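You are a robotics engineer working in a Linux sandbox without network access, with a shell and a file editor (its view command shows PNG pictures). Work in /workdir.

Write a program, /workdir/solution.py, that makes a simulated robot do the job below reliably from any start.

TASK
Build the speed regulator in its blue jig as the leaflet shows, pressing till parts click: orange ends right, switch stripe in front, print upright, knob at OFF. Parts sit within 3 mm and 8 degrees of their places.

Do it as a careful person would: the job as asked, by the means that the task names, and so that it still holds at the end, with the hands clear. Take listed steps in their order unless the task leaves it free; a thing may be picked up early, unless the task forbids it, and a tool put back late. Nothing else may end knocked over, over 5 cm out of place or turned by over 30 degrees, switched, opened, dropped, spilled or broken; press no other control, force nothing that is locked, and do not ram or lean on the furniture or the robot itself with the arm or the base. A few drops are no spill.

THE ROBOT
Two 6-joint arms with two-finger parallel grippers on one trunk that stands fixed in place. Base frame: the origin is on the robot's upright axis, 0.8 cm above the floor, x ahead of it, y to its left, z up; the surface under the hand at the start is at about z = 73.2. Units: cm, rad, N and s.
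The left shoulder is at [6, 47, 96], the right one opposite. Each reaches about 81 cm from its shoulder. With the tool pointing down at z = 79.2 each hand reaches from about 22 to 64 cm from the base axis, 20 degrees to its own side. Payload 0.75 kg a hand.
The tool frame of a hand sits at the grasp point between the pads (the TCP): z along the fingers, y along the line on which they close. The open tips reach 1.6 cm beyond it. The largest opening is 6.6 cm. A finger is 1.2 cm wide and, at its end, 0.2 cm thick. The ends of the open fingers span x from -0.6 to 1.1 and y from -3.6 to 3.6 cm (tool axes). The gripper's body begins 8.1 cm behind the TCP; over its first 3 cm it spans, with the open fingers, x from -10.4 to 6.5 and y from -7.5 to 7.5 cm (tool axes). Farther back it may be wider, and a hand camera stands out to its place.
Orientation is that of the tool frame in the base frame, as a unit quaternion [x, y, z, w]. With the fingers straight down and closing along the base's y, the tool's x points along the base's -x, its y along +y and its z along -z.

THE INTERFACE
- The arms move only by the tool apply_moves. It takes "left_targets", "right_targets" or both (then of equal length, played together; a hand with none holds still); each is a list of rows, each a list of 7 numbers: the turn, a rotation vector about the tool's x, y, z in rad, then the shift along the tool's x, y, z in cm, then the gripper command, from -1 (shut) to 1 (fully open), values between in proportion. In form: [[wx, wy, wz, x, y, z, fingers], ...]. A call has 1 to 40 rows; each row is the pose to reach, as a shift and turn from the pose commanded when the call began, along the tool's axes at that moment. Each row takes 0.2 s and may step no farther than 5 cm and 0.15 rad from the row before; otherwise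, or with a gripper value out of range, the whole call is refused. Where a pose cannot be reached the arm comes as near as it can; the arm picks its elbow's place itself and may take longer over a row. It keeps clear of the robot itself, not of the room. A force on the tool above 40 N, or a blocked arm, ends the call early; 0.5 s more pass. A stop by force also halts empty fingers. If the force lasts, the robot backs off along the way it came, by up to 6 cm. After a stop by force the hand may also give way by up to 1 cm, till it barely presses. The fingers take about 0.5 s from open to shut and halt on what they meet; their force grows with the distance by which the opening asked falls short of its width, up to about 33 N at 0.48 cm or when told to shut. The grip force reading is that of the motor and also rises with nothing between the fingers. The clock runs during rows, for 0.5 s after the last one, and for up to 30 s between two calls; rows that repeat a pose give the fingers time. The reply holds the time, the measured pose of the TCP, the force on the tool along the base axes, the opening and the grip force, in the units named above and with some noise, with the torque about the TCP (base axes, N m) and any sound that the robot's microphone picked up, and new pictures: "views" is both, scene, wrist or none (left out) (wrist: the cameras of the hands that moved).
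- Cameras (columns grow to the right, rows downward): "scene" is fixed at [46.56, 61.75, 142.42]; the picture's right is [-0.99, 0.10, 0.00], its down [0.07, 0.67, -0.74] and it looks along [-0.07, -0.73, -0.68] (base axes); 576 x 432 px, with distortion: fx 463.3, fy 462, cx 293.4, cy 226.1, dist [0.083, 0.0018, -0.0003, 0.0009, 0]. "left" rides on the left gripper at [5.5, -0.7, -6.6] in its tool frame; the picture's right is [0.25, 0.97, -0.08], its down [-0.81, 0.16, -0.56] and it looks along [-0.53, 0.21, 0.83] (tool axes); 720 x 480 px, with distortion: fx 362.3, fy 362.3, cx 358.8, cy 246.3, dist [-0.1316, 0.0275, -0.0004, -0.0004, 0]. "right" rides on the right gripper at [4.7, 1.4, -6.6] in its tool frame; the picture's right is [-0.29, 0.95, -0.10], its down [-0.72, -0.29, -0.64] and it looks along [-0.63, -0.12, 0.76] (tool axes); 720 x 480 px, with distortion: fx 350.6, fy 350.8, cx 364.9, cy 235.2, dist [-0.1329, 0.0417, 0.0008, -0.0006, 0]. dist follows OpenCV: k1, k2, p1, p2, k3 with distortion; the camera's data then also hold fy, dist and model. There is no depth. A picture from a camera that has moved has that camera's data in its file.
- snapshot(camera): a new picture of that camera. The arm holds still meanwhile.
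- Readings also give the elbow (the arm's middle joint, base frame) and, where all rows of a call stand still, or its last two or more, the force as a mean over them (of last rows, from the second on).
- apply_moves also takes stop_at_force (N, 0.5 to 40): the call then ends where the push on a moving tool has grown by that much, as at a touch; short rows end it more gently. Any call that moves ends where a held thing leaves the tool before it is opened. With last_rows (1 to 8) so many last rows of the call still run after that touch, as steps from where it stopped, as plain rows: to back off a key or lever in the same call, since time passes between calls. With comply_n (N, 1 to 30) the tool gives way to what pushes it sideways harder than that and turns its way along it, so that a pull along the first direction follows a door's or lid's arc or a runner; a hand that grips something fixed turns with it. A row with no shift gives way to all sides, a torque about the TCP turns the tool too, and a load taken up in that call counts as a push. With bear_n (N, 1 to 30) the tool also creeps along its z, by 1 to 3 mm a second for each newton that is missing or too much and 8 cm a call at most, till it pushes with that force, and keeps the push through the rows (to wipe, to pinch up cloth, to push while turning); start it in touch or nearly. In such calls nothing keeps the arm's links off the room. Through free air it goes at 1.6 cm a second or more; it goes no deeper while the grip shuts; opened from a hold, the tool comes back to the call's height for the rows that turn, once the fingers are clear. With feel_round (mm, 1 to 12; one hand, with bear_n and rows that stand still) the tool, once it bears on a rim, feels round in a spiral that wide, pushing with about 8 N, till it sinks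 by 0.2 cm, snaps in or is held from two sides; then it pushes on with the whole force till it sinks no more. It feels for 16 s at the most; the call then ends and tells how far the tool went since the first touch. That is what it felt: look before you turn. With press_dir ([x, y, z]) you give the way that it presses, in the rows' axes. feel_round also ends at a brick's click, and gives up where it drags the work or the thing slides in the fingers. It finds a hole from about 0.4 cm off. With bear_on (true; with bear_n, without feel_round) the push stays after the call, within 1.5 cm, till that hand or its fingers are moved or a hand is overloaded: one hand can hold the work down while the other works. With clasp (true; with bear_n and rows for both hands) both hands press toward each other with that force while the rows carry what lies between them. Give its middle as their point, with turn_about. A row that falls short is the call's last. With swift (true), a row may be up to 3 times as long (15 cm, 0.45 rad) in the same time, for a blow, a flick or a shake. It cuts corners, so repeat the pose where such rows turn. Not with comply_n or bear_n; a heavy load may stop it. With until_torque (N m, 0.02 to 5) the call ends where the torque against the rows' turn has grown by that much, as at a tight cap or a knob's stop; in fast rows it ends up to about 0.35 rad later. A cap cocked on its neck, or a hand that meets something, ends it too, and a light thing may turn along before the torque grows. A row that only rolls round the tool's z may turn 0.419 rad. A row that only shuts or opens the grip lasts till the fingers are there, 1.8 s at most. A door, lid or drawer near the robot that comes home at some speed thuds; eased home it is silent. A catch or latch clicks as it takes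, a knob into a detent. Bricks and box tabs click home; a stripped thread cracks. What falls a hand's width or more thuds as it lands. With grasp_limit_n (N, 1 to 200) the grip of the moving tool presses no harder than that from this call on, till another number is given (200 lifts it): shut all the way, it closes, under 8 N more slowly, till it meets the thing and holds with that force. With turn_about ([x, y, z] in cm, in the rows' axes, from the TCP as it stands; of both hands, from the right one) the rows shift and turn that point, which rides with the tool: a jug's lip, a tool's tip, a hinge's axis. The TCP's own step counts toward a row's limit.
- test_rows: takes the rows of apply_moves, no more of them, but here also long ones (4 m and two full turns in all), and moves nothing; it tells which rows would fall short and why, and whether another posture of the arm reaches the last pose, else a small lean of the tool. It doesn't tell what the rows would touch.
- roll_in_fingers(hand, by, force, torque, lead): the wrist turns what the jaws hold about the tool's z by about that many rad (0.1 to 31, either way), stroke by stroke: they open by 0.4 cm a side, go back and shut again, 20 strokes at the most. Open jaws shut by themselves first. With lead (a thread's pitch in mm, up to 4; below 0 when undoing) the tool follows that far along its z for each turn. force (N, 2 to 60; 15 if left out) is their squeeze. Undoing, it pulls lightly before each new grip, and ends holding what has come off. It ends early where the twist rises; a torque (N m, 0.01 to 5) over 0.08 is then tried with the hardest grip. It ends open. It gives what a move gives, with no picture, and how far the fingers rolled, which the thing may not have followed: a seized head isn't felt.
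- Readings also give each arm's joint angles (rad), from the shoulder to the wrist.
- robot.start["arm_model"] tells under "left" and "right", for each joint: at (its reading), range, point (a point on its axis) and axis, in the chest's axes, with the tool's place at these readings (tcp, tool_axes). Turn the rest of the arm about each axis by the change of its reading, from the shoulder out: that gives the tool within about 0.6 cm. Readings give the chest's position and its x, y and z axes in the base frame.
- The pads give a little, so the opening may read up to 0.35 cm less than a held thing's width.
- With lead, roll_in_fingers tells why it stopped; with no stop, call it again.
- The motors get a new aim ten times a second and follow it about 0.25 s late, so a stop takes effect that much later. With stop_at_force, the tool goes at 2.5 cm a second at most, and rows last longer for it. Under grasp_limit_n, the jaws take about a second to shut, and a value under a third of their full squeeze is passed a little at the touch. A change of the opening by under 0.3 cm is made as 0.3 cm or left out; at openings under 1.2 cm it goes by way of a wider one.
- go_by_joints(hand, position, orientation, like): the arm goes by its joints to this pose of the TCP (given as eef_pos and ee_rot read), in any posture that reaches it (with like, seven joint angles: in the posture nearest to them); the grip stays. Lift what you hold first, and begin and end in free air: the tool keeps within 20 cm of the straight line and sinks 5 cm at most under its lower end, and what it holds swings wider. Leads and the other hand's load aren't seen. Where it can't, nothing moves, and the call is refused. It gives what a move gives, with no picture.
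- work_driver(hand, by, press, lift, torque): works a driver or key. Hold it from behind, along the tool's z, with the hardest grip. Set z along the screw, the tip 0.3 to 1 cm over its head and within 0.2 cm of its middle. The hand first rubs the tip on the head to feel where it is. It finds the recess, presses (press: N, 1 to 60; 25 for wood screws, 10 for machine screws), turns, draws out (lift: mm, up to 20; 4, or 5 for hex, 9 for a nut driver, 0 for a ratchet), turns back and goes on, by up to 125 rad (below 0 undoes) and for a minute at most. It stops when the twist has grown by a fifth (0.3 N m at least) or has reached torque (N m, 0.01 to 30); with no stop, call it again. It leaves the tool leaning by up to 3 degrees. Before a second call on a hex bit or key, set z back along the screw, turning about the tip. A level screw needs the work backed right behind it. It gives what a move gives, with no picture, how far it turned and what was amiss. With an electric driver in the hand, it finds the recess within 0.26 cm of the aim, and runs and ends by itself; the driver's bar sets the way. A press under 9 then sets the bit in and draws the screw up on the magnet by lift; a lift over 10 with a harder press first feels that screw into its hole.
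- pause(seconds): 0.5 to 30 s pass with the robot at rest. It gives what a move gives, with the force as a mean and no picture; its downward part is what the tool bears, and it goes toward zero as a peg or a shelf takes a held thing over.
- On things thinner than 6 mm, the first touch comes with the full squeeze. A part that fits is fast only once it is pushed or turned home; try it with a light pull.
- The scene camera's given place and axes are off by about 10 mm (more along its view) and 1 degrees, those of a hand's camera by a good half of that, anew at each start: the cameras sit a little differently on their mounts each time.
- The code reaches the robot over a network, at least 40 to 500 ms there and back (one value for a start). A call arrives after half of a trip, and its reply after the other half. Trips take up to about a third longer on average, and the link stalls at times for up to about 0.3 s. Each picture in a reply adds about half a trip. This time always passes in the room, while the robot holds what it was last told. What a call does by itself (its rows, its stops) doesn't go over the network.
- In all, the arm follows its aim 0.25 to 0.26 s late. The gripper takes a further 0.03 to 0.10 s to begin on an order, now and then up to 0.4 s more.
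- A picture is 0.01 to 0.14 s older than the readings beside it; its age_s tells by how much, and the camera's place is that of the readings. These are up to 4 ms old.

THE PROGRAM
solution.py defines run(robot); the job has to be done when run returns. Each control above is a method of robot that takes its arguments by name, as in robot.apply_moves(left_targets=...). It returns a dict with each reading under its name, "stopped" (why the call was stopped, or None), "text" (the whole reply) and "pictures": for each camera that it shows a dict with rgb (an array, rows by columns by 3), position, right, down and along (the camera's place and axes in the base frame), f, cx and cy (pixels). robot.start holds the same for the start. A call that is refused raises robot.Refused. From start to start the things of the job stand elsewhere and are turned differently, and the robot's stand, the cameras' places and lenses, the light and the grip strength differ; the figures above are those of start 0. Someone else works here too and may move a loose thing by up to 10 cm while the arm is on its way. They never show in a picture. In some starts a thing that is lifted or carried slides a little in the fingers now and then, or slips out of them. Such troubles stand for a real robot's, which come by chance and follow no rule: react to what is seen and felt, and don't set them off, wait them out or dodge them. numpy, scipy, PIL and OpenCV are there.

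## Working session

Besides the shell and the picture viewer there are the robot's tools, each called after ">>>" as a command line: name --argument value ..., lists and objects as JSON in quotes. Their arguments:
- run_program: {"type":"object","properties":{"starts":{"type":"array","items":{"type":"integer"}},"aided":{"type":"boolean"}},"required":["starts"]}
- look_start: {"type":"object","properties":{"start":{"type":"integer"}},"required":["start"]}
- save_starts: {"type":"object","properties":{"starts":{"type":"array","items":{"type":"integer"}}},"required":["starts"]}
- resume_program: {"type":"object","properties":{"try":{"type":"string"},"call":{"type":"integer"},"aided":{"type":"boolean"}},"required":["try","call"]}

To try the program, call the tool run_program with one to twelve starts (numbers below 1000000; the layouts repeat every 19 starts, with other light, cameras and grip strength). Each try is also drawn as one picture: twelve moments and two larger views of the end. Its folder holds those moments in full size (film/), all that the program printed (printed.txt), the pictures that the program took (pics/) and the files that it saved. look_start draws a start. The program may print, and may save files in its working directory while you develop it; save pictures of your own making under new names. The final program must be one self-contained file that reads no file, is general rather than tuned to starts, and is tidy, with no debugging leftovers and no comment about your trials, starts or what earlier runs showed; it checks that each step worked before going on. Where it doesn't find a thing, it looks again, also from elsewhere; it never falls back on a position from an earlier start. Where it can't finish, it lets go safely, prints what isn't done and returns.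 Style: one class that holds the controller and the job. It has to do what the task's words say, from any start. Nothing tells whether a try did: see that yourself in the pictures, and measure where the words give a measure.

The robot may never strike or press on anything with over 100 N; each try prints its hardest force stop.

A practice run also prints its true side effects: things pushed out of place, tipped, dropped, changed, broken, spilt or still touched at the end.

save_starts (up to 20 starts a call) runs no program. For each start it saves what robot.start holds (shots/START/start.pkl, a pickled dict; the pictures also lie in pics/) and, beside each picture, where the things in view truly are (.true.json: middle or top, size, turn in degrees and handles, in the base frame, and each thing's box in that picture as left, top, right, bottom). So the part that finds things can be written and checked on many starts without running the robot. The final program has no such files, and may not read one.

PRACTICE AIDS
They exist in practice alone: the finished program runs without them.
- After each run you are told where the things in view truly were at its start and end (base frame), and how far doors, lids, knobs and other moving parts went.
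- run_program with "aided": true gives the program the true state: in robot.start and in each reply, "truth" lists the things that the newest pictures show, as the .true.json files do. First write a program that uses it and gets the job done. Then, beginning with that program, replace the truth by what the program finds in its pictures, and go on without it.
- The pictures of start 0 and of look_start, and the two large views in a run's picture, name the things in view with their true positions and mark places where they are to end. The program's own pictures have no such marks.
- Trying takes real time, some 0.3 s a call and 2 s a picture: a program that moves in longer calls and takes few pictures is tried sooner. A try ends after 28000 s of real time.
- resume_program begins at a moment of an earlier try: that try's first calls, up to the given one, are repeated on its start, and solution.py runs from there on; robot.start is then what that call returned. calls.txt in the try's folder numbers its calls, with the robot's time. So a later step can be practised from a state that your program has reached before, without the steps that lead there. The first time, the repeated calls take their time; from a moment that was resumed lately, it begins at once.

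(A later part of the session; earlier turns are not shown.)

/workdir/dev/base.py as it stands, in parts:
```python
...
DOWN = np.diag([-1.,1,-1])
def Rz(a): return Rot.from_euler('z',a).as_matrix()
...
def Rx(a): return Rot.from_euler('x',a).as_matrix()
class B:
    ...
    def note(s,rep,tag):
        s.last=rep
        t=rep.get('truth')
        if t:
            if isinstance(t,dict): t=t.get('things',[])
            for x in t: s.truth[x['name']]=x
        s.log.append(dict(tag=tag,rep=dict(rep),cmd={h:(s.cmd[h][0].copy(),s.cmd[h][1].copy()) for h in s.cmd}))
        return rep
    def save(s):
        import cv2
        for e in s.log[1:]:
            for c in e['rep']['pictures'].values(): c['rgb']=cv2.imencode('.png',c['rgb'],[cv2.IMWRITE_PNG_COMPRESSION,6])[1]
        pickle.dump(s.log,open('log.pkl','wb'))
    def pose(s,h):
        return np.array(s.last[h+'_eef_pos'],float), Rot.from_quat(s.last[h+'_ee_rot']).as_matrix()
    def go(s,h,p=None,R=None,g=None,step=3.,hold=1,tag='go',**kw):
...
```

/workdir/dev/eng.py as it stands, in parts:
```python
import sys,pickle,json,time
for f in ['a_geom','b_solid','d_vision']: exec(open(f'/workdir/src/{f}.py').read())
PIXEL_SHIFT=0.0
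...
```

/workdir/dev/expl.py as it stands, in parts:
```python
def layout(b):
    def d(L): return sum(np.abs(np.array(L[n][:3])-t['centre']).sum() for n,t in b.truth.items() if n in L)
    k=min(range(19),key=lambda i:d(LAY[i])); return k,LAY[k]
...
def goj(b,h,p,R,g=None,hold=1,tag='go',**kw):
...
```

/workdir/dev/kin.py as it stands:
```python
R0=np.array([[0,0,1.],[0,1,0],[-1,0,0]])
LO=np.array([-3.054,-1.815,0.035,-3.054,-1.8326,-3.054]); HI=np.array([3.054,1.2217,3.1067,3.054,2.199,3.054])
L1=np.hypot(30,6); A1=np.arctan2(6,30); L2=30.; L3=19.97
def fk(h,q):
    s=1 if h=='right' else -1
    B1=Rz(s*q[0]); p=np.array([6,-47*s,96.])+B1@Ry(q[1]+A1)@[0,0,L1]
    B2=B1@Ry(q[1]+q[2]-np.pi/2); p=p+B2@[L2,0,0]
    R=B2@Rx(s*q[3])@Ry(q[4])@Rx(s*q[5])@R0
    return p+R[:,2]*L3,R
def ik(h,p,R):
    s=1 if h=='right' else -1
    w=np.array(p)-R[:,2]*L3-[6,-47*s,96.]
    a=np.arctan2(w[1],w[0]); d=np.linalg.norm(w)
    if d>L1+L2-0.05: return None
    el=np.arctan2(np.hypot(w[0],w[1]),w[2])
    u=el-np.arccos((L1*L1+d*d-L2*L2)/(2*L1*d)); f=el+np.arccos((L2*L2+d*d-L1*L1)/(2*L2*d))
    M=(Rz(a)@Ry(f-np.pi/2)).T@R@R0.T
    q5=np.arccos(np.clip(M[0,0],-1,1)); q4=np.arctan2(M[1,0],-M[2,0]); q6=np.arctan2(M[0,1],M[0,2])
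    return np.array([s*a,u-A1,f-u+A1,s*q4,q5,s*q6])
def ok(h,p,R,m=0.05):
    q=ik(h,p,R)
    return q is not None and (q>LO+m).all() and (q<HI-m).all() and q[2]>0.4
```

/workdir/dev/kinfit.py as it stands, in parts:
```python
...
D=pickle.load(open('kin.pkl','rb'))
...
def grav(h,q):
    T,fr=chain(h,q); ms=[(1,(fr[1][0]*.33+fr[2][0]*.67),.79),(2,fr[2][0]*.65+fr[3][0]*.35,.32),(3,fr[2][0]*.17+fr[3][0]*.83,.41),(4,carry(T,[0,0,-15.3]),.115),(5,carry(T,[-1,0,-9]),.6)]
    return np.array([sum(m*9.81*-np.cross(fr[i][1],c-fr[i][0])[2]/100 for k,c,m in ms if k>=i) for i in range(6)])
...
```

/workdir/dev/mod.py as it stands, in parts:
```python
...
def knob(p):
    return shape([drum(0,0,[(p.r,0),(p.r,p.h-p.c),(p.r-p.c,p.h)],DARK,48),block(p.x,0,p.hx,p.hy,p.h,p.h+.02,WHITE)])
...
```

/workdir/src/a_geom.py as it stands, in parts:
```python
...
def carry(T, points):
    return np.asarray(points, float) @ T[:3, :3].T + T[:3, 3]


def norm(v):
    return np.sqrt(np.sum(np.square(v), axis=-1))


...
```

```bash
cd /workdir
cd dev; cat > t.py <<'EOF'
from kinfit import *
for r,obs in D.items():
    h=obs[0]['hand']; E=[];G=[];S=[]
    for o in obs:
        q=ik(h,o['tool'][:3,3],o['tool'][:3,:3]); E.append(ik(h,*o['cmd'])-q); G.append(grav(h,q)); S.append(np.sign(o['q']-o['qprev']))
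    E,G,S=map(np.array,(E,G,S)); out=[]
    for j in range(6):
        A=np.stack([np.ones(len(E)),G[:,j],S[:,j]],1); x=np.linalg.lstsq(A,E[:,j],rcond=1e-6)[0]; out.append([*x,np.std(A@x-E[:,j])])
    print(r,h); print((np.array(out).T*1000).round(1))
EOF
python3 t.py
cd ..; cat dev/base.py dev/kin.py dev/laytab.py dev/expl.py > solution.py; cat >> solution.py <<'EOF'
def run(robot):
    b=B(robot); k,L=layout(b); zt=L['jig'][2]-.5; h='left'
    def show(tag):
        p,R=b.pose(h); print(tag,'cmd',b.cmd[h][0],'got',p,'eq',((ik(h,*b.cmd[h])-ik(h,p,R))*1000).round(1),'F',b.last[h+'_force'])
    try:
        R=Rx(-.3)@Rz(np.pi/2)@DOWN
        P=np.array([38,5,zt+6.]); goj(b,h,P,R,g=-1); show('a')
        b.go(h,P,hold=3); show('hold'); b.note(robot.pause(seconds=3),'p'); show('pause')
        for ax in range(3):
            for s in (1,1,1,1,1,-1,-1,-1,-1,-1,-1,-1):
                P=P.copy(); P[ax]+=s*.1; b.go(h,P); show('xyz'[ax])
        rep=b.go(h,P-[0,0,6],step=.3,stop_at_force=6); show('touch'); 
        b.go(h); show('still')
        rep=b.go(h,hold=5,bear_n=15,press_dir=[float(v) for v in R.T@[0,0,-1]]); print({k:v for k,v in rep.items() if k not in robot.start}); show('bear')
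        b.go(h); show('still')
        b.go(h,b.cmd[h][0]+[0,0,3]); show('up')
    finally:
        b.save()
EOF
```

```text
005_start1 left
[[   0.3   15.6  -18.3   -6.8   -2.2    3.9]
 [   0.    -3.5    7.9    7.4    2.2 -363.7]
 [   3.2   17.1    4.6    1.8    2.5    2.2]
 [   2.2    7.6    9.9    5.9    6.6    5.6]]
005_start2 left
[[-0.5 20.6 -4.   0.3 -3.2 -0.9]
 [ 0.  -4.6  2.8  2.6 -1.1 54.7]
 [ 4.1 16.9  5.   3.4  2.8  5.2]
 [ 2.5  7.6  6.1  4.   4.2  4.8]]
005_start16 right
[[  -0.3   12.2   -0.5    4.5   -1.3   -2.9]
 [   0.    -3.4    0.6   14.6    0.6 -434.7]
 [   3.1   18.8    7.9    3.9    2.8    4.8]
 [   2.2    4.1    4.2    7.2    5.4    5.8]]
005_start9 right
[[ 0.8  9.9 10.7 -3.5 -3.8  2.4]
 [ 0.  -2.4 -3.2  3.6 -0.7 -4.2]
 [ 3.3 18.7  3.9  3.4  3.2  6. ]
 [ 1.9  6.5  4.2  7.1  3.5  6.6]]
005_start12 right
[[  -0.5   10.6  -14.4   -9.1   -3.7    4.2]
 [   0.    -3.3    7.5   15.2   -4.1 -352.1]
 [   3.4   19.8    4.3    1.8    0.2    5.6]
 [   2.5    5.4    5.3    5.2    4.3    5.4]]
```

>>> run_program --starts '[1]' --aided true

```text
start 1: the program ran to its end; ended at 53 s after 44 calls; force stops 0; side effects: none; picture: runs/006_start1/film.png
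truly, at the start (base frame, cm): regulator backplate middle [41.4, 36.6, 75.4], turned -94.0 degrees; circuit board middle [53.1, 34.5, 76.7], turned -86.0 degrees; yellow capacitor middle [46.0, -1.6, 75.3], turned -95.0 degrees; red capacitor middle [60.1, -13.2, 75.4], turned 111.0 degrees; blue capacitor middle [44.4, -7.1, 75.5], turned 98.0 degrees; rotary switch middle [56.4, -16.6, 76.6], turned -32.0 degrees; regulator cover middle [55.2, -4.0, 75.8], turned -92.0 degrees; regulator knob middle [37.7, -4.3, 75.4], turned -75.0 degrees; regulator leaflet middle [79.2, 11.3, 87.8], turned -100.0 degrees
truly, at the end (base frame, cm): regulator backplate middle [41.4, 36.6, 75.4], turned -94.0 degrees; circuit board middle [53.1, 34.5, 76.7], turned -86.0 degrees; yellow capacitor middle [46.0, -1.6, 75.3], turned -95.0 degrees; red capacitor middle [60.1, -13.2, 75.4], turned 111.0 degrees; blue capacitor middle [44.4, -7.1, 75.5], turned 98.0 degrees; rotary switch middle [56.4, -16.6, 76.6], turned -32.0 degrees; regulator cover middle [55.2, -4.0, 75.8], turned -92.0 degrees; regulator knob middle [37.7, -4.3, 75.4], turned -75.0 degrees; regulator leaflet middle [79.2, 11.3, 87.8], turned -100.0 degrees
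.   6.8 -0.8 -4.5] F [-2.0, 2.0, -1.0]
z cmd [37.8  4.8 81.1] got [37.75  5.02 80.59] eq [ 0.3 -7.8 -2.8  6.2  1.6 -3.8] F [-1.0, 0.6, -1.0]
z cmd [37.8  4.8 81. ] got [37.75  5.02 80.59] eq [ 0.3 -6.  -2.4  6.8 -0.6 -4.6] F [-0.1, 0.3, -1.0]
z cmd [37.8  4.8 80.9] got [37.75  5.02 80.59] eq [ 0.3 -4.2 -1.9  7.4 -2.8 -5.5] F [-0.5, -0.3, -0.4]
z cmd [37.8  4.8 80.8] got [37.75  5.02 80.59] eq [ 0.3 -2.3 -1.5  8.  -5.  -6.4] F [-0.4, 0.2, -0.5]
z cmd [37.8  4.8 80.7] got [37.8   4.99 80.59] eq [ 0.7 -0.3 -2.   7.4 -2.9 -2.7] F [0.3, -0.6, 0.3]
z cmd [37.8  4.8 80.6] got [37.8   4.99 80.59] eq [ 0.7  1.5 -1.5  8.  -5.  -3.6] F [-1.6, 0.7, 0.3]
z cmd [37.8  4.8 80.5] got [37.8   4.99 80.59] eq [ 0.7  3.4 -1.1  8.6 -7.2 -4.5] F [-1.8, 1.4, 0.5]
z cmd [37.8  4.8 80.4] got [37.84  4.97 80.58] eq [  1.    3.9   1.5   9.4 -10.3  -5.3] F [-0.6, 1.0, 0.7]
STOP time_s: 48.0
left_eef_pos: [38.05, 4.72, 76.45]
left_ee_rot: [-0.699, 0.699, -0.109, -0.104]
left_force: [-0.7, 0.8, 4.4]
left_wrist_torque: [-0.06, -0.11, -0.01]
left_grip_width: 0.0
left_grasp_force: 24.7
left_joint angles: [0.85, 0.745, 0.0, 1.489, 0.305, 0.695, 2.204]
left_elbow: [22.29, 28.39, 114.0]
right_eef_pos: [34.7, -7.04, 102.36]
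right_ee_rot: [0.0, 1.0, -0.007, -0.004]
right_force: [0.0, -0.1, 0.1]
right_wrist_torque: [-0.01, 0.02, 0.02]
right_grip_width: 6.59
right_grasp_force: 0.1
right_joint angles: [0.948, 0.503, 0.0, 0.97, 0.0, 1.684, 0.946]
right_elbow: [17.49, -30.99, 119.4]
left joints allow a turn about the tool's z of: [5.236, -0.873]
chest position: [-0.01, 0.0, 95.99]
chest axes: [[1.0, 0.0, 0.0], [0.0, 1.0, 0.0], [0.0, 0.0, 1.0]]
stopped in row 18 (left hand): the force on the tool changed by as much as was asked; the commanded pose now lies on the row's line, as far along as the tool got
touch cmd [37.8  4.8 74.4] got [38.05  4.72 76.45] eq [  1.2  41.2   1.9  19.6 -34.3 -21.4] F [-0.7, 0.8, 4.4]
still cmd [37.8  4.8 74.4] got [38.01  4.81 76.45] eq [  1.1  41.3   3.2  25.  -41.1 -27.6] F [-0.4, 0.1, 1.4]
{'left_mean force': [-6.33, 10.17, 13.97], 'right_mean force': [-0.15, -0.2, -0.22], "left joints allow a turn about the tool's z of": [5.236, -0.873]}
bear cmd [37.8  4.8 74.4] got [38.1   4.7  76.42] eq [  2.   39.    5.2  19.  -36.1 -14.7] F [-9.5, 14.2, 20.2]
still cmd [37.8  4.8 74.4] got [38.1   4.7  76.42] eq [  2.   39.    5.2  19.  -36.1 -14.7] F [-10.2, 13.9, 20.1]
up cmd [37.8  4.8 77.4] got [37.79  5.11 76.45] eq [  1.6 -22.9  11.8  12.7 -11.5 -11.7] F [1.0, -0.7, -0.8]
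```

```bash
cd /workdir; head -32 runs/006_start1/printed.txt | cut -c1-92 | tr -s ' '
```

```text
a cmd [38. 5. 80.6] got [38.39 4.92 81.25] eq [ 1.7 9. 7.5 11.7 -3.3 -4.8] F [-0.8, 0
hold cmd [38. 5. 80.6] got [38.39 4.92 81.24] eq [ 2.6 7.8 9.5 9.2 -6.4 -2.8] F [-1.4
pause cmd [38. 5. 80.6] got [38.39 4.92 81.24] eq [ 2.6 7.8 9.5 9.2 -6.4 -2.8] F [-0.
x cmd [38.1 5. 80.6] got [38.35 4.97 81.04] eq [ 0.3 6.1 5.8 12.2 -4.4 -7.7] F [-3.6, 3
x cmd [38.2 5. 80.6] got [38.34 4.98 81.02] eq [-0.3 7.9 1.2 8.4 -1.8 -3.9] F [-2.1, 2
x cmd [38.3 5. 80.6] got [38.34 4.97 81.02] eq [-2. 9.6 -2.1 8.4 0.1 -5.2] F [-2.8, 2
x cmd [38.4 5. 80.6] got [38.34 4.97 81.02] eq [-3.5 11.5 -5.8 8.3 2.1 -6.2] F [-1.9, 2
x cmd [38.5 5. 80.6] got [38.36 4.96 81. ] eq [-4.9 12.5 -8.4 8.2 4.1 -7.1] F [-3.5, 3
x cmd [38.4 5. 80.6] got [38.4 4.92 81.02] eq [-3.2 8.4 0.6 9.4 -3. -7.5] F [-1.6, 1
x cmd [38.3 5. 80.6] got [38.4 4.92 81.02] eq [-1.7 6.5 4.3 9.5 -5.1 -6.5] F [-0.3, 0
x cmd [38.2 5. 80.6] got [38.4 4.92 81.02] eq [-0.1 4.5 8. 9.5 -7.1 -5.4] F [-1.4, 0
x cmd [38.1 5. 80.6] got [38.4 4.92 81. ] eq [ 1.3 3.2 9.4 8.9 -5.6 -3.4] F [1.3, -1
x cmd [38. 5. 80.6] got [38.29 5.02 80.83] eq [ 2.7 0.6 8.4 8.2 -6.3 -1.3] F [2.0, -1
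x cmd [37.9 5. 80.6] got [38.28 5.03 80.79] eq [ 4.1 -1.6 11.1 8.4 -7.1 -1.6] F [2.2, -2
x cmd [37.8 5. 80.6] got [38.02 5.04 80.62] eq [ 1.9 -3.4 8.4 8.5 -6.2 -3.3] F [2.1, -0
y cmd [37.8 5.1 80.6] got [37.99 5.08 80.57] eq [ 0.6 -5. 9.5 8.7 -5.4 -4.6] F [2.0, -1
y cmd [37.8 5.2 80.6] got [37.88 5.16 80.43] eq [-1.3 -6.9 7.9 8.6 -3.6 -5.9] F [1.5, -2
y cmd [37.8 5.3 80.6] got [37.88 5.16 80.43] eq [-2.7 -9. 12. 9.5 -5.1 -8.3] F [2.1, -2
y cmd [37.8 5.4 80.6] got [37.76 5.34 80.2 ] eq [ -2.4 -11.5 7.9 5.1 -3.3 -1.5] F [1
y cmd [37.8 5.5 80.6] got [37.76 5.34 80.2 ] eq [ -3.8 -13.6 11.9 6.1 -4.8 -3.8] F [1
y cmd [37.8 5.4 80.6] got [37.76 5.34 80.2 ] eq [ -2.4 -11.5 7.9 5.1 -3.3 -1.5] F [1
y cmd [37.8 5.3 80.6] got [37.76 5.34 80.2 ] eq [-1. -9.4 3.9 4.2 -1.8 0.9] F [0.7, -0
y cmd [37.8 5.2 80.6] got [37.76 5.34 80.2 ] eq [-0.6 -7.1 -0.4 6.7 0.4 -2.7] F [-0.1, 0
y cmd [37.8 5.1 80.6] got [37.76 5.34 80.2 ] eq [ 0.8 -4.9 -4.4 5.8 2. -0.4] F [-1.6, 2
y cmd [37.8 5. 80.6] got [37.82 5.28 80.28] eq [ 2.1 -2.6 -6. 5.7 3.3 -1.8] F [-2.7, 3
y cmd [37.8 4.9 80.6] got [37.82 5.28 80.28] eq [ 3.5 -0.5 -10.1 4.8 4.8 0.5] F [-
y cmd [37.8 4.8 80.6] got [37.87 5.14 80.4 ] eq [ 3.6 1.9 -10.5 4.7 6.8 0.7] F [-
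z cmd [37.8 4.8 80.7] got [37.83 5.12 80.42] eq [ 2.8 -1.1 -7.2 5.6 2.8 -1.1] F [-2.7, 1
z cmd [37.8 4.8 80.8] got [37.73 5.08 80.46] eq [ 0.6 -2. -7.6 6.5 2.9 -6.5] F [-2.4, 3
z cmd [37.8 4.8 80.9] got [37.68 5.11 80.46] eq [ 0.3 -3.3 -8.6 6.2 2.9 -5. ] F [-2.3, 3
z cmd [37.8 4.8 81. ] got [37.76 5.02 80.59] eq [ 0.5 -6.2 -2. 6.8 -0.8 -4.5] F [-2.0, 2
z cmd [37.8 4.8 81.1] got [37.75 5.02 80.59] eq [ 0.3 -7.8 -2.8 6.2 1.6 -3.8] F [-1.0, 0
```

```bash
cd /workdir; cat > dev/jc.py <<'EOF'
class J(B):
    def __init__(s,robot):
        B.__init__(s,robot)
        s.q={h:np.delete(robot.start['arm_model'][h]['at'],2) for h in s.cmd}
        s.cmd={h:fk(h,s.q[h]) for h in s.q}
    def rows(s,h,Q,g=None,tag='j',**kw):
        if g is not None: s.g[h]=g
        p0,R0_=s.cmd[h]
        P=[fk(h,q) for q in Q]
        rows=[[float(v) for v in [*Rot.from_matrix(R0_.T@r).as_rotvec(),*(R0_.T@(x-p0)),s.g[h]]] for x,r in P]
        rep=s.r.apply_moves(**{h+'_targets':rows},**kw); s.cmd[h]=P[-1]; s.q[h]=np.array(Q[-1]); s.note(rep,tag); s.log[-1]['Q']=np.array(Q); s.log[-1]['h']=h
        if rep['stopped'] or 'reach' in rep['text']: print('STOP',rep['text'][-400:]); raise Exception('stop')
        return rep
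    def to(s,h,q,n,hold=0,**kw):
        q0=s.q[h]; return s.rows(h,[q0+(q-q0)*min(k,n)/n for k in range(1,n+1+hold)],**kw)
EOF
cat dev/base.py dev/kin.py dev/laytab.py dev/expl.py dev/jc.py > solution.py; cat >> solution.py <<'EOF'
def run(robot):
    b=J(robot); k,L=layout(b); zt=L['jig'][2]-.5; h='left' if k==1 else 'right'; rng=np.random.default_rng(k)
    try:
        R=Rx(-.3)@Rz(np.pi/2)@DOWN if k==1 else Rx(.4)@Rz(-np.pi/2)@DOWN
        q0=ik(h,np.array([*L['jig'][:2],zt+8.]),R); print(q0); b.to(h,q0,25)
        # slow triangle
        amp=np.array([10,40,22,20,20,20])*1e-3
        for u in np.concatenate([np.linspace(0,1,13)[1:],np.linspace(1,-1,25)[1:],np.linspace(-1,1,25)[1:]]): b.to(h,q0+amp*u,1,tag='tri')
        for n in (1,3,6):
            for i in range(45): b.to(h,q0+amp*1.3*rng.uniform(-1,1,6),n,tag='rnd%d'%n)
        for i in range(12):
            b.to(h,q0-amp*2,2,tag='back'); b.to(h,q0+amp*rng.uniform(-.2,.2,6),5,tag='rep')
    finally:
        b.save()
EOF
```

```text
(no output)
```

>>> run_program --starts '[1,8]' --aided true

```text
start 1: the program crashed; ended at 85 s after 101 calls; force stops 0; side effects: none; picture: runs/007_start1/film.png
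truly, at the start (base frame, cm): regulator backplate middle [41.4, 36.6, 75.4], turned -94.0 degrees; circuit board middle [53.1, 34.5, 76.7], turned -86.0 degrees; yellow capacitor middle [46.0, -1.6, 75.3], turned -95.0 degrees; red capacitor middle [60.1, -13.2, 75.4], turned 111.0 degrees; blue capacitor middle [44.4, -7.1, 75.5], turned 98.0 degrees; rotary switch middle [56.4, -16.6, 76.6], turned -32.0 degrees; regulator cover middle [55.2, -4.0, 75.8], turned -92.0 degrees; regulator knob middle [37.7, -4.3, 75.4], turned -75.0 degrees; regulator leaflet middle [79.2, 11.3, 87.8], turned -100.0 degrees
truly, at the end (base frame, cm): regulator backplate middle [41.4, 36.6, 75.4], turned -94.0 degrees; circuit board middle [53.1, 34.5, 76.7], turned -86.0 degrees; yellow capacitor middle [46.0, -1.6, 75.3], turned -95.0 degrees; red capacitor middle [60.1, -13.2, 75.4], turned 111.0 degrees; blue capacitor middle [44.4, -7.1, 75.5], turned 98.0 degrees; rotary switch middle [56.4, -16.6, 76.6], turned -32.0 degrees; regulator cover middle [55.2, -4.0, 75.8], turned -92.0 degrees; regulator knob middle [37.7, -4.3, 75.4], turned -75.0 degrees; regulator leaflet middle [79.2, 11.3, 87.8], turned -100.0 degrees
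[0.534 0.792 1.158 0.297 1.055 1.975]
Traceback (most recent call last):
  File "solution.py", line 151, in run
    for i in range(45): b.to(h,q0+amp*1.3*rng.uniform(-1,1,6),n,tag='rnd%d'%n)
                        ~~~~^^^^^^^^^^^^^^^^^^^^^^^^^^^^^^^^^^^^^^^^^^^^^^^^^^
  File "solution.py", line 141, in to
    q0=s.q[h]; return s.rows(h,[q0+(q-q0)*min(k,n)/n for k in range(1,n+1+hold)],**kw)
                      ~~~~~~^^^^^^^^^^^^^^^^^^^^^^^^^^^^^^^^^^^^^^^^^^^^^^^^^^^^^^^^^^
  File "solution.py", line 137, in rows
    rep=s.r.apply_moves(**{h+'_targets':rows},**kw); s.cmd[h]=P[-1]; s.q[h]=np.array(Q[-1]); s.note(rep,tag); s.log[-1]['Q']=np.array(Q); s.log[-1]['h']=h
Refused: row 1 steps farther than a row can; nothing moved

start 8: the program crashed; ended at 57 s after 68 calls; force stops 0; side effects: none; picture: runs/007_start8/film.png
truly, at the start (base frame, cm): regulator backplate middle [65.4, 14.5, 76.6], turned -105.0 degrees; circuit board middle [47.7, 19.3, 75.4], turned -121.0 degrees; yellow capacitor middle [37.4, -3.9, 75.3], turned -141.0 degrees; red capacitor middle [52.9, -31.2, 75.4], turned -96.0 degrees; blue capacitor middle [51.2, -38.1, 75.5], turned 96.0 degrees; rotary switch middle [38.1, -21.7, 76.5], turned -86.0 degrees; regulator cover middle [54.7, -23.6, 75.7], turned -105.0 degrees; regulator knob middle [41.9, -12.5, 75.4], turned -92.0 degrees
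truly, at the end (base frame, cm): regulator backplate middle [65.4, 14.5, 76.6], turned -105.0 degrees; circuit board middle [47.7, 19.3, 75.4], turned -121.0 degrees; yellow capacitor middle [37.4, -3.9, 75.3], turned -141.0 degrees; red capacitor middle [52.9, -31.2, 75.4], turned -96.0 degrees; blue capacitor middle [51.2, -38.1, 75.5], turned 96.0 degrees; rotary switch middle [38.1, -21.7, 76.5], turned -86.0 degrees; regulator cover middle [54.7, -23.6, 75.7], turned -105.0 degrees; regulator knob middle [41.9, -12.5, 75.4], turned -92.0 degrees; regulator leaflet middle [80.6, -21.4, 87.8], turned -85.0 degrees
[0.591 0.892 0.993 0.38  1.057 2.007]
Traceback (most recent call last):
  File "solution.py", line 151, in run
    for i in range(45): b.to(h,q0+amp*1.3*rng.uniform(-1,1,6),n,tag='rnd%d'%n)
                        ~~~~^^^^^^^^^^^^^^^^^^^^^^^^^^^^^^^^^^^^^^^^^^^^^^^^^^
  File "solution.py", line 141, in to
    q0=s.q[h]; return s.rows(h,[q0+(q-q0)*min(k,n)/n for k in range(1,n+1+hold)],**kw)
                      ~~~~~~^^^^^^^^^^^^^^^^^^^^^^^^^^^^^^^^^^^^^^^^^^^^^^^^^^^^^^^^^^
  File "solution.py", line 137, in rows
    rep=s.r.apply_moves(**{h+'_targets':rows},**kw); s.cmd[h]=P[-1]; s.q[h]=np.array(Q[-1]); s.note(rep,tag); s.log[-1]['Q']=np.array(Q); s.log[-1]['h']=h
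Refused: row 1 steps farther than a row can; nothing moved
```

```bash
cd /workdir; sed -i 's/for n in (1,3,6):/for n in (2,6):/; s/b.to(h,q0-amp\*2,2,tag/b.to(h,q0-amp*2,3,tag/' solution.py
cat > src/e_arm.py <<'EOF'
# ---------------------------------------------------------------- arm geometry

JOINTS = [0, 1, 3, 4, 5, 6]             # the readings list a seventh joint that is fixed
LINK_MASSES = np.array([0.0, 0.79, 0.32, 0.41, 0.12, 0.6])


def arm_geometry(start, hand):
    model = start["arm_model"][hand]
    points = np.array(model["point"]) + (0, 0, round(start["chest position"][2], 1))
    low, high = np.array(model["range"])[JOINTS].T
    return Record(shoulder=points[1], side=np.sign(model["axis"][0][2]), low=low, high=high,
                  upper=np.hypot(30, 6), crook=np.arctan2(6, 30), fore=30.0,
                  hand=norm(np.subtract(model["tcp"], model["point"][5])))


def forward(geo, q):
    """The tool's pose, and a point on and the direction of each joint's axis."""
    s = geo.side
    links = (geo.shoulder, (0, 0, 0), (0, 0, geo.upper), (geo.fore, 0, 0), (0, 0, 0), (0, 0, 0))
    turns = (s * q[0], q[1] + geo.crook, q[2] - geo.crook - np.pi / 2, s * q[3], q[4], s * q[5])
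    R, at = np.eye(3), np.zeros(3)
    points, axes = np.zeros((6, 3)), np.zeros((6, 3))
    for j, (k, sign) in enumerate(((2, s), (1, 1), (1, 1), (0, s), (1, 1), (0, s))):
        points[j] = at = at + R @ links[j]
        axes[j] = sign * R[:, k]
        u, v, c, d = (k + 1) % 3, (k + 2) % 3, np.cos(turns[j]), np.sin(turns[j])
        R[:, u], R[:, v] = c * R[:, u] + d * R[:, v], c * R[:, v] - d * R[:, u]
    T = np.eye(4)
    T[:3] = np.column_stack([-R[:, 2], R[:, 1], R[:, 0], at + geo.hand * R[:, 0]])
    return T, points, axes


def backward(geo, T):
    """Joint angles for one tool pose or a stack of them (elbow up, wrist bent down)."""
    s = geo.side
    x, y, z = (T[..., :3, k] for k in range(3))
    wrist = T[..., :3, 3] - geo.hand * z - geo.shoulder
    d = np.clip(norm(wrist), 5, geo.upper + geo.fore)
    heading = np.arctan2(wrist[..., 1], wrist[..., 0])
    slant = np.arctan2(norm(wrist[..., :2]), wrist[..., 2])
    upper = slant - np.arccos(np.clip((geo.upper ** 2 + d * d - geo.fore ** 2) / (2 * geo.upper * d), -1, 1))
    fore = slant + np.arccos(np.clip((geo.fore ** 2 + d * d - geo.upper ** 2) / (2 * geo.fore * d), -1, 1))
    e1 = np.stack([np.sin(fore) * np.cos(heading), np.sin(fore) * np.sin(heading), np.cos(fore)], -1)
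    e2 = np.stack([-np.sin(heading), np.cos(heading), 0 * heading], -1)
    e3 = np.cross(e1, e2)
    return np.stack([s * heading, upper - geo.crook, fore - upper + geo.crook,
                     s * np.arctan2((z * e2).sum(-1), -(z * e3).sum(-1)),
                     np.arccos(np.clip((z * e1).sum(-1), -1, 1)),
                     s * np.arctan2((y * e1).sum(-1), -(x * e1).sum(-1))], -1)


def weight_torques(T, points, axes):
    """Torque (N m) that the arm's own weight puts on each joint."""
    centres = np.array([points[0], 0.33 * points[1] + 0.67 * points[2], 0.65 * points[2] + 0.35 * points[3],
                        0.17 * points[2] + 0.83 * points[3], *carry(T, [(0, 0, -15.3), (-1, 0, -9)])])
    moments = np.cumsum((LINK_MASSES[:, None] * centres)[::-1], 0)[::-1]
    moments -= np.cumsum(LINK_MASSES[::-1])[::-1, None] * points
    return -0.0981 * (axes[:, 0] * moments[:, 1] - axes[:, 1] * moments[:, 0])


def read_joints(geo, reply, hand):
    """Joint angles, sharpened beyond their rounding by the readings of the tool and the elbow."""
    q = np.array(reply[hand + "_joint angles"])[JOINTS]
    T, points, axes = forward(geo, q)
    turn = Rotation.from_quat(reply[hand + "_ee_rot"]) * Rotation.from_matrix(T[:3, :3].T)
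    elbow = np.cross(axes, points[2] - points).T * (1, 1, 0, 0, 0, 0)
    A = np.vstack([np.eye(6) / 4e-4, np.cross(axes, T[:3, 3] - points).T / 0.005, elbow / 0.03, axes.T / 7e-4])
    b = np.concatenate([np.zeros(6), (reply[hand + "_eef_pos"] - T[:3, 3]) / 0.005,
                        (reply[hand + "_elbow"] - points[2]) / 0.03, turn.as_rotvec() / 7e-4])
    return q + np.linalg.lstsq(A, b, rcond=None)[0]


EOF
sed -i "s/for f in \['a_geom','b_solid','d_vision'\]/for f in ['a_geom','b_solid','d_vision','e_arm']/" dev/eng.py
```

```text
(no output)
```

>>> run_program --starts '[1,8]'

```text
start 1: the program crashed; ended at 0 s after 0 calls; force stops 0; side effects: none; picture: runs/008_start1/film.png
truly, at the start (base frame, cm): regulator backplate middle [41.4, 36.6, 75.4], turned -94.0 degrees; circuit board middle [53.1, 34.5, 76.7], turned -86.0 degrees; yellow capacitor middle [46.0, -1.6, 75.3], turned -95.0 degrees; red capacitor middle [60.1, -13.2, 75.4], turned 111.0 degrees; blue capacitor middle [44.4, -7.1, 75.5], turned 98.0 degrees; rotary switch middle [56.4, -16.6, 76.6], turned -32.0 degrees; regulator cover middle [55.2, -4.0, 75.8], turned -92.0 degrees; regulator knob middle [37.7, -4.3, 75.4], turned -75.0 degrees; regulator leaflet middle [79.2, 11.3, 87.8], turned -100.0 degrees
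truly, at the end (base frame, cm): regulator backplate middle [41.4, 36.6, 75.4], turned -94.0 degrees; circuit board middle [53.1, 34.5, 76.7], turned -86.0 degrees; yellow capacitor middle [46.0, -1.6, 75.3], turned -95.0 degrees; red capacitor middle [60.1, -13.2, 75.4], turned 111.0 degrees; blue capacitor middle [44.4, -7.1, 75.5], turned 98.0 degrees; rotary switch middle [56.4, -16.6, 76.6], turned -32.0 degrees; regulator cover middle [55.2, -4.0, 75.8], turned -92.0 degrees; regulator knob middle [37.7, -4.3, 75.4], turned -75.0 degrees; regulator leaflet middle [79.2, 11.3, 87.8], turned -100.0 degrees
None
Traceback (most recent call last):
  File "solution.py", line 146, in run
    q0=ik(h,np.array([*L['jig'][:2],zt+8.]),R); print(q0); b.to(h,q0,25)
                                                           ~~~~^^^^^^^^^
  File "solution.py", line 141, in to
    q0=s.q[h]; return s.rows(h,[q0+(q-q0)*min(k,n)/n for k in range(1,n+1+hold)],**kw)
                                    ~^~~
TypeError: unsupported operand type(s) for -: 'NoneType' and 'float'

start 8: the program crashed; ended at 0 s after 0 calls; force stops 0; side effects: none; picture: runs/008_start8/film.png
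truly, at the start (base frame, cm): regulator backplate middle [65.4, 14.5, 76.6], turned -105.0 degrees; circuit board middle [47.7, 19.3, 75.4], turned -121.0 degrees; yellow capacitor middle [37.4, -3.9, 75.3], turned -141.0 degrees; red capacitor middle [52.9, -31.2, 75.4], turned -96.0 degrees; blue capacitor middle [51.2, -38.1, 75.5], turned 96.0 degrees; rotary switch middle [38.1, -21.7, 76.5], turned -86.0 degrees; regulator cover middle [54.7, -23.6, 75.7], turned -105.0 degrees; regulator knob middle [41.9, -12.5, 75.4], turned -92.0 degrees
truly, at the end (base frame, cm): regulator backplate middle [65.4, 14.5, 76.6], turned -105.0 degrees; circuit board middle [47.7, 19.3, 75.4], turned -121.0 degrees; yellow capacitor middle [37.4, -3.9, 75.3], turned -141.0 degrees; red capacitor middle [52.9, -31.2, 75.4], turned -96.0 degrees; blue capacitor middle [51.2, -38.1, 75.5], turned 96.0 degrees; rotary switch middle [38.1, -21.7, 76.5], turned -86.0 degrees; regulator cover middle [54.7, -23.6, 75.7], turned -105.0 degrees; regulator knob middle [41.9, -12.5, 75.4], turned -92.0 degrees
None
Traceback (most recent call last):
  File "solution.py", line 146, in run
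    q0=ik(h,np.array([*L['jig'][:2],zt+8.]),R); print(q0); b.to(h,q0,25)
                                                           ~~~~^^^^^^^^^
  File "solution.py", line 141, in to
    q0=s.q[h]; return s.rows(h,[q0+(q-q0)*min(k,n)/n for k in range(1,n+1+hold)],**kw)
                                    ~^~~
TypeError: unsupported operand type(s) for -: 'NoneType' and 'float'
```

>>> run_program --starts '[1,8]' --aided true

```text
start 1: the program ran to its end; ended at 212 s after 175 calls; force stops 0; side effects: none; picture: runs/009_start1/film.png
truly, at the start (base frame, cm): regulator backplate middle [41.4, 36.6, 75.4], turned -94.0 degrees; circuit board middle [53.1, 34.5, 76.7], turned -86.0 degrees; yellow capacitor middle [46.0, -1.6, 75.3], turned -95.0 degrees; red capacitor middle [60.1, -13.2, 75.4], turned 111.0 degrees; blue capacitor middle [44.4, -7.1, 75.5], turned 98.0 degrees; rotary switch middle [56.4, -16.6, 76.6], turned -32.0 degrees; regulator cover middle [55.2, -4.0, 75.8], turned -92.0 degrees; regulator knob middle [37.7, -4.3, 75.4], turned -75.0 degrees; regulator leaflet middle [79.2, 11.3, 87.8], turned -100.0 degrees
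truly, at the end (base frame, cm): regulator backplate middle [41.4, 36.6, 75.4], turned -94.0 degrees; circuit board middle [53.1, 34.5, 76.7], turned -86.0 degrees; yellow capacitor middle [46.0, -1.6, 75.3], turned -95.0 degrees; red capacitor middle [60.1, -13.2, 75.4], turned 111.0 degrees; blue capacitor middle [44.4, -7.1, 75.5], turned 98.0 degrees; rotary switch middle [56.4, -16.6, 76.6], turned -32.0 degrees; regulator cover middle [55.2, -4.0, 75.8], turned -92.0 degrees; regulator knob middle [37.7, -4.3, 75.4], turned -75.0 degrees; regulator leaflet middle [79.2, 11.3, 87.8], turned -100.0 degrees
[0.534 0.792 1.158 0.297 1.055 1.975]

start 8: the program ran to its end; ended at 210 s after 175 calls; force stops 0; side effects: none; picture: runs/009_start8/film.png
truly, at the start (base frame, cm): regulator backplate middle [65.4, 14.5, 76.6], turned -105.0 degrees; circuit board middle [47.7, 19.3, 75.4], turned -121.0 degrees; yellow capacitor middle [37.4, -3.9, 75.3], turned -141.0 degrees; red capacitor middle [52.9, -31.2, 75.4], turned -96.0 degrees; blue capacitor middle [51.2, -38.1, 75.5], turned 96.0 degrees; rotary switch middle [38.1, -21.7, 76.5], turned -86.0 degrees; regulator cover middle [54.7, -23.6, 75.7], turned -105.0 degrees; regulator knob middle [41.9, -12.5, 75.4], turned -92.0 degrees
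truly, at the end (base frame, cm): regulator backplate middle [65.4, 14.5, 76.6], turned -105.0 degrees; circuit board middle [47.7, 19.3, 75.4], turned -121.0 degrees; yellow capacitor middle [37.4, -3.9, 75.3], turned -141.0 degrees; red capacitor middle [52.9, -31.2, 75.4], turned -96.0 degrees; blue capacitor middle [51.2, -38.1, 75.5], turned 96.0 degrees; rotary switch middle [38.1, -21.7, 76.5], turned -86.0 degrees; regulator cover middle [54.7, -23.6, 75.7], turned -105.0 degrees; regulator knob middle [41.9, -12.5, 75.4], turned -92.0 degrees; regulator leaflet middle [80.6, -21.4, 87.8], turned -85.0 degrees
[0.591 0.892 0.993 0.38  1.057 2.007]
```

```bash
cd /workdir/dev; cat > t.py <<'EOF'
from eng import *
im=np.full((4*200,6*240,3),255,'uint8')
for row,(run,h) in enumerate([('009_start1','left'),('009_start8','right')]):
    L=pickle.load(open(f'../runs/{run}/log.pkl','rb')); geo=arm_geometry(L[0]['rep'],h); print(geo.hand)
    q=np.array([read_joints(geo,e['rep'],h) for e in L[1:]]); raw=np.array([np.array(e['rep'][h+'_joint angles'])[JOINTS] for e in L[1:]])
    print('fused-raw',((q-raw).mean(0)*1e3).round(2),((q-raw).std(0)*1e3).round(2), 'ik',np.abs(backward(geo,forward(geo,q[0])[0])-q[0]).max())
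    c=np.array([e['Q'][-1] for e in L[1:]]); tag=np.array([e['tag'] for e in L[1:]]); tau=[]
    for e,x in zip(L[1:],q):
        T,P,A=forward(geo,x); tau.append(-(np.cross(A,T[:3,3]-P)/100@e['rep'][h+'_force']+A@e['rep'][h+'_wrist_torque']))
    tau=np.array(tau); e=c-q; print('weight',weight_torques(T,P,A))
    fit=np.array([np.polyfit(e[:,j],tau[:,j],1) for j in range(6)]); print('K',fit[:,0],'e0',-fit[:,1]/fit[:,0]*1e3,'res',(tau-e*fit[:,0]-fit[:,1]).std(0))
    k=tag=='rep'; print('rep e',(e[k].mean(0)*1e3).round(1),(e[k].std(0)*1e3).round(1)); k=tag=='back'; print('back e',(e[k].mean(0)*1e3).round(1),(e[k].std(0)*1e3).round(1))
    amp=np.array([10,40,22,20,20,20])*1e-3
    for j in range(6):
        o=np.array([240*j+120,400*row+100]); k=np.flatnonzero(tag=='tri')
        pts=o+np.stack([(c[k,j]-c[0,j])/amp[j]*110,-(q[k,j]-c[0,j])/amp[j]*95],1); cv2.polylines(im,[pts.astype('int32')],False,(0,0,0))
        o=o+[0,200]; cv2.line(im,tuple(o-[115,0]),tuple(o+[115,0]),(200,200,200))
        for i in range(1,len(q)):
            p=o+[(q[i,j]-q[i-1,j])/amp[j]*55,-e[i,j]/amp[j]*130]
            cv2.circle(im,tuple(p.astype(int)),2,{'tri':(0,0,0),'rnd2':(255,0,0),'rnd6':(0,0,255)}.get(tag[i],(0,160,0)),-1)
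cv2.imwrite('/tmp/m.png',im)
EOF
python3 t.py
```

```text
19.98137382664165
fused-raw [-0.17 -0.99  0.85 -0.1   0.97  0.21] [0.53 0.57 0.47 0.26 0.38 0.24] ik 5.551115123125783e-16
weight [-0.     8.255  3.338 -0.122  0.079  0.001]
K [26.631 21.462 61.443 -0.142 41.068  1.636] e0 [-0.345 -3.799  3.449 65.5   -4.472  1.518] res [0.304 0.599 0.918 0.113 0.657 0.022]
rep e [ 2.7  8.4 13.4  0.3  0.2  2.2] [1.3 3.2 6.3 2.3 3.8 2.5]
back e [ -4.  -36.4  -6.1  -5.3  -7.8  -2.6] [2.1 5.  7.6 2.7 4.9 2.8]
19.981301258927058
fused-raw [-0.03 -1.04  0.75 -0.11  1.01  0.18] [0.51 0.56 0.46 0.29 0.41 0.22] ik 4.440892098500626e-16
weight [-0.     8.662  3.435 -0.172  0.106  0.001]
K [25.675 22.992 97.126 -1.043 39.763  2.385] e0 [ 0.397 -8.599  4.608 19.842 -4.78  -1.933] res [0.388 0.657 0.823 0.11  0.695 0.024]
rep e [3.4 8.4 8.1 2.4 0.8 2.9] [1.  1.7 3.  2.7 2.4 3.6]
back e [ -2.  -36.5  -6.4  -2.5  -7.5  -3.1] [0.7 2.  3.7 1.3 3.2 2. ]
```

View /tmp/m.png

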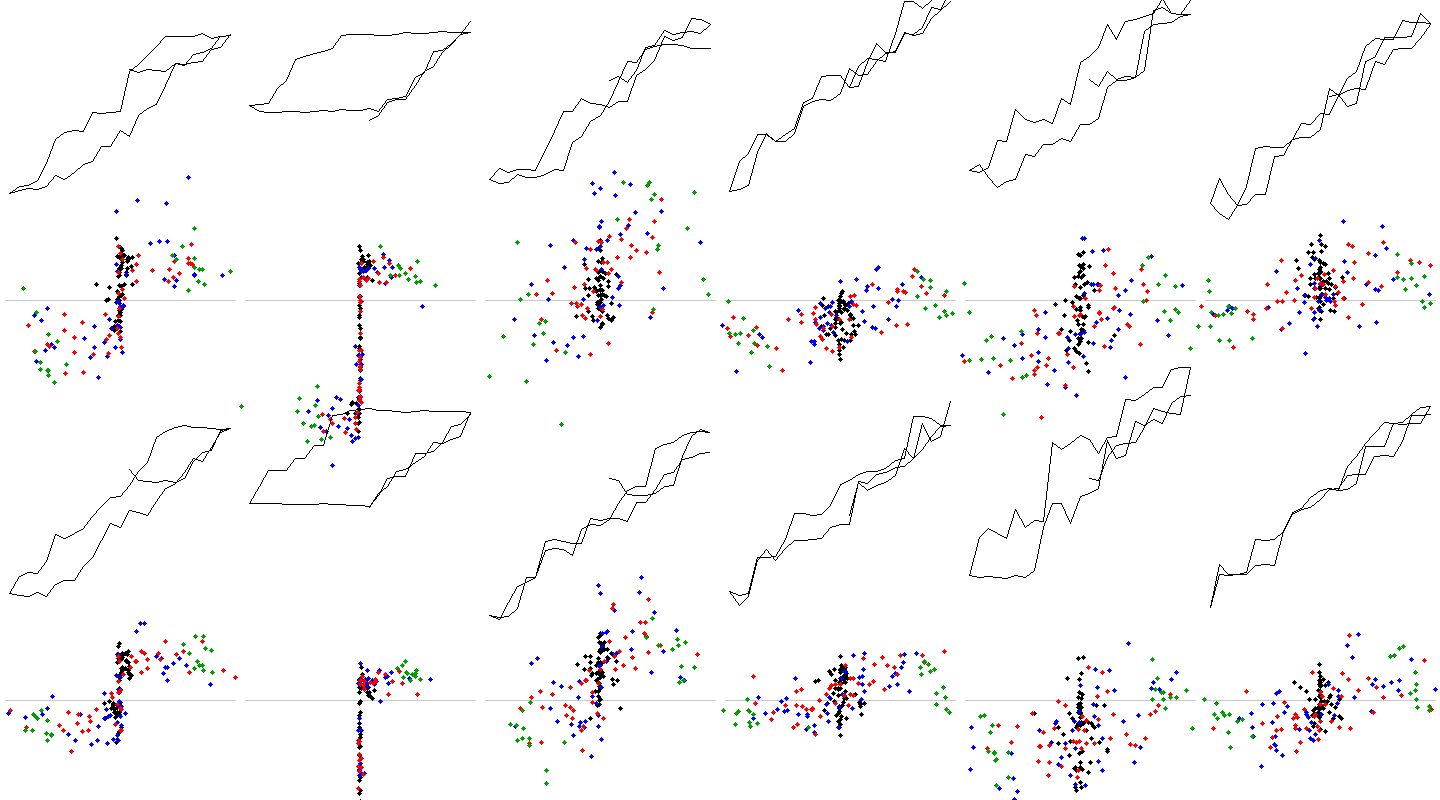

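```bash
cd /workdir/dev; cat > t.py <<'EOF'
from eng import *
run,h='009_start8','right'
L=pickle.load(open(f'../runs/{run}/log.pkl','rb')); geo=arm_geometry(L[0]['rep'],h)
raw=np.array([np.array(e['rep'][h+'_joint angles'])[JOINTS] for e in L[1:]]); c=np.array([e['Q'][-1] for e in L[1:]])
E=[]
for i,e in enumerate(L[1:]):
    r=e['rep']; T=pose(Rotation.from_quat(r[h+'_ee_rot']).as_rotvec(),r[h+'_eef_pos']); Tq,P,A=forward(geo,raw[i]); Tc=forward(geo,c[i])[0]
    E.append([*(T[:3,3]-Tq[:3,3]),*(r[h+'_elbow']-P[2]),*Rotation.from_matrix(T[:3,:3]@Tq[:3,:3].T).as_rotvec()*1e3,*r['chest position']])
    if 8<i<34: print(((c[i]-c[0])*1e3).round().astype(int),((raw[i]-c[0])*1e3).round().astype(int),r[h+'_eef_pos'],(T[:3,3]-Tc[:3,3]).round(2))
print(np.mean(E,0),np.std(E,0))
print([e['rep']['left_joint angles'] for e in L[3:6]],np.std([e['rep']['left_eef_pos']+e['rep']['left_elbow'] for e in L[3:]],0))
EOF
python3 t.py | tr -s ' '
```

```text
[ 7 30 17 15 15 15] [ 6 24 9 11 18 16] [51.07, -8.31, 80.78] [ 0.29 -0.05 0.55]
[ 8 33 18 17 17 17] [ 6 26 14 14 18 16] [50.91, -8.35, 80.53] [ 0.3 -0.08 0.54]
[ 9 37 20 18 18 18] [ 8 28 16 16 18 16] [50.77, -8.26, 80.43] [0.32 0.03 0.69]
[10 40 22 20 20 20] [ 8 38 14 16 27 19] [50.45, -8.41, 79.83] [ 0.16 -0.11 0.33]
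[ 9 37 20 18 18 18] [ 8 38 14 16 27 19] [50.45, -8.42, 79.82] [-0. -0.13 0.08]
[ 8 33 18 17 17 17] [ 8 38 14 18 27 18] [50.45, -8.39, 79.83] [-0.16 -0.12 -0.16]
[ 7 30 17 15 15 15] [ 8 38 14 18 23 16] [50.53, -8.33, 79.86] [-0.25 -0.07 -0.37]
[ 7 27 15 13 13 13] [ 8 38 12 18 23 16] [50.57, -8.31, 79.9] [-0.37 -0.06 -0.58]
[ 6 23 13 12 12 12] [ 8 38 12 9 22 16] [50.66, -8.41, 79.84] [-0.44 -0.17 -0.89]
[ 5 20 11 10 10 10] [ 8 38 11 9 20 14] [50.72, -8.4, 79.9] [-0.54 -0.17 -1.07]
[ 4 17 9 8 8 8] [ 8 38 2 7 20 12] [50.96, -8.3, 80.19] [-0.46 -0.08 -1.03]
[ 3 13 7 7 7 7] [ 8 38 2 7 13 9] [51.12, -8.28, 80.17] [-0.46 -0.06 -1.31]
[ 2 10 5 5 5 5] [ 4 38 2 6 13 7] [51.25, -8.38, 80.17] [-0.48 -0.17 -1.56]
[2 7 4 3 3 3] [ 4 38 -2 6 9 2] [51.42, -8.36, 80.27] [-0.47 -0.16 -1.71]
[1 3 2 2 2 2] [ 2 38 -5 4 13 2] [51.52, -8.41, 80.33] [-0.53 -0.21 -1.9 ]
[0 0 0 0 0 0] [ 1 38 -7 4 13 2] [51.59, -8.46, 80.4] [-0.61 -0.26 -2.09]
[-1 -3 -2 -2 -2 -2] [ 1 38 -7 -1 11 0] [51.65, -8.52, 80.38] [-0.7 -0.33 -2.37]
[-2 -7 -4 -3 -3 -3] [-1 37 -7 -3 11 -2] [51.78, -8.54, 80.52] [-0.73 -0.35 -2.48]
[ -2 -10 -5 -5 -5 -5] [ -1 37 -14 -3 11 -3] [51.94, -8.51, 80.74] [-0.72 -0.32 -2.52]
[ -3 -13 -7 -7 -7 -7] [ -3 24 -12 -3 -5 -7] [52.41, -8.35, 81.48] [-0.4 -0.16 -2.04]
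[ -4 -17 -9 -8 -8 -8] [ -3 24 -12 -3 -5 -9] [52.42, -8.38, 81.47] [-0.54 -0.19 -2.31]
[ -5 -20 -11 -10 -10 -10] [ -3 19 -12 -8 -6 -9] [52.58, -8.42, 81.79] [-0.53 -0.23 -2.25]
[ -6 -23 -13 -12 -12 -12] [ -3 19 -19 -12 -3 -9] [52.67, -8.39, 81.97] [-0.59 -0.2 -2.33]
[ -7 -27 -15 -13 -13 -13] [ -6 14 -19 -12 -8 -16] [52.98, -8.41, 82.34] [-0.42 -0.22 -2.22]
[ -7 -30 -16 -15 -15 -15] [ -8 14 -21 -12 -8 -16] [53.02, -8.47, 82.37] [-0.53 -0.27 -2.46]
[-0.03 -0.021 0.039 -0.028 -0.011 0.03 -0.837 0.273 -0.547 0.02 0. 95.98 ] [0.029 0.031 0.042 0.032 0.033 0.038 0.991 1.219 1.079 0. 0. 0. ]
[[0.944, 0.494, 0.0, 0.929, 0.0, 1.733, 0.942], [0.944, 0.494, 0.0, 0.929, 0.0, 1.733, 0.942], [0.944, 0.494, 0.0, 0.929, 0.0, 1.733, 0.942]] [0.005 0.004 0.005 0. 0. 0. ]
```

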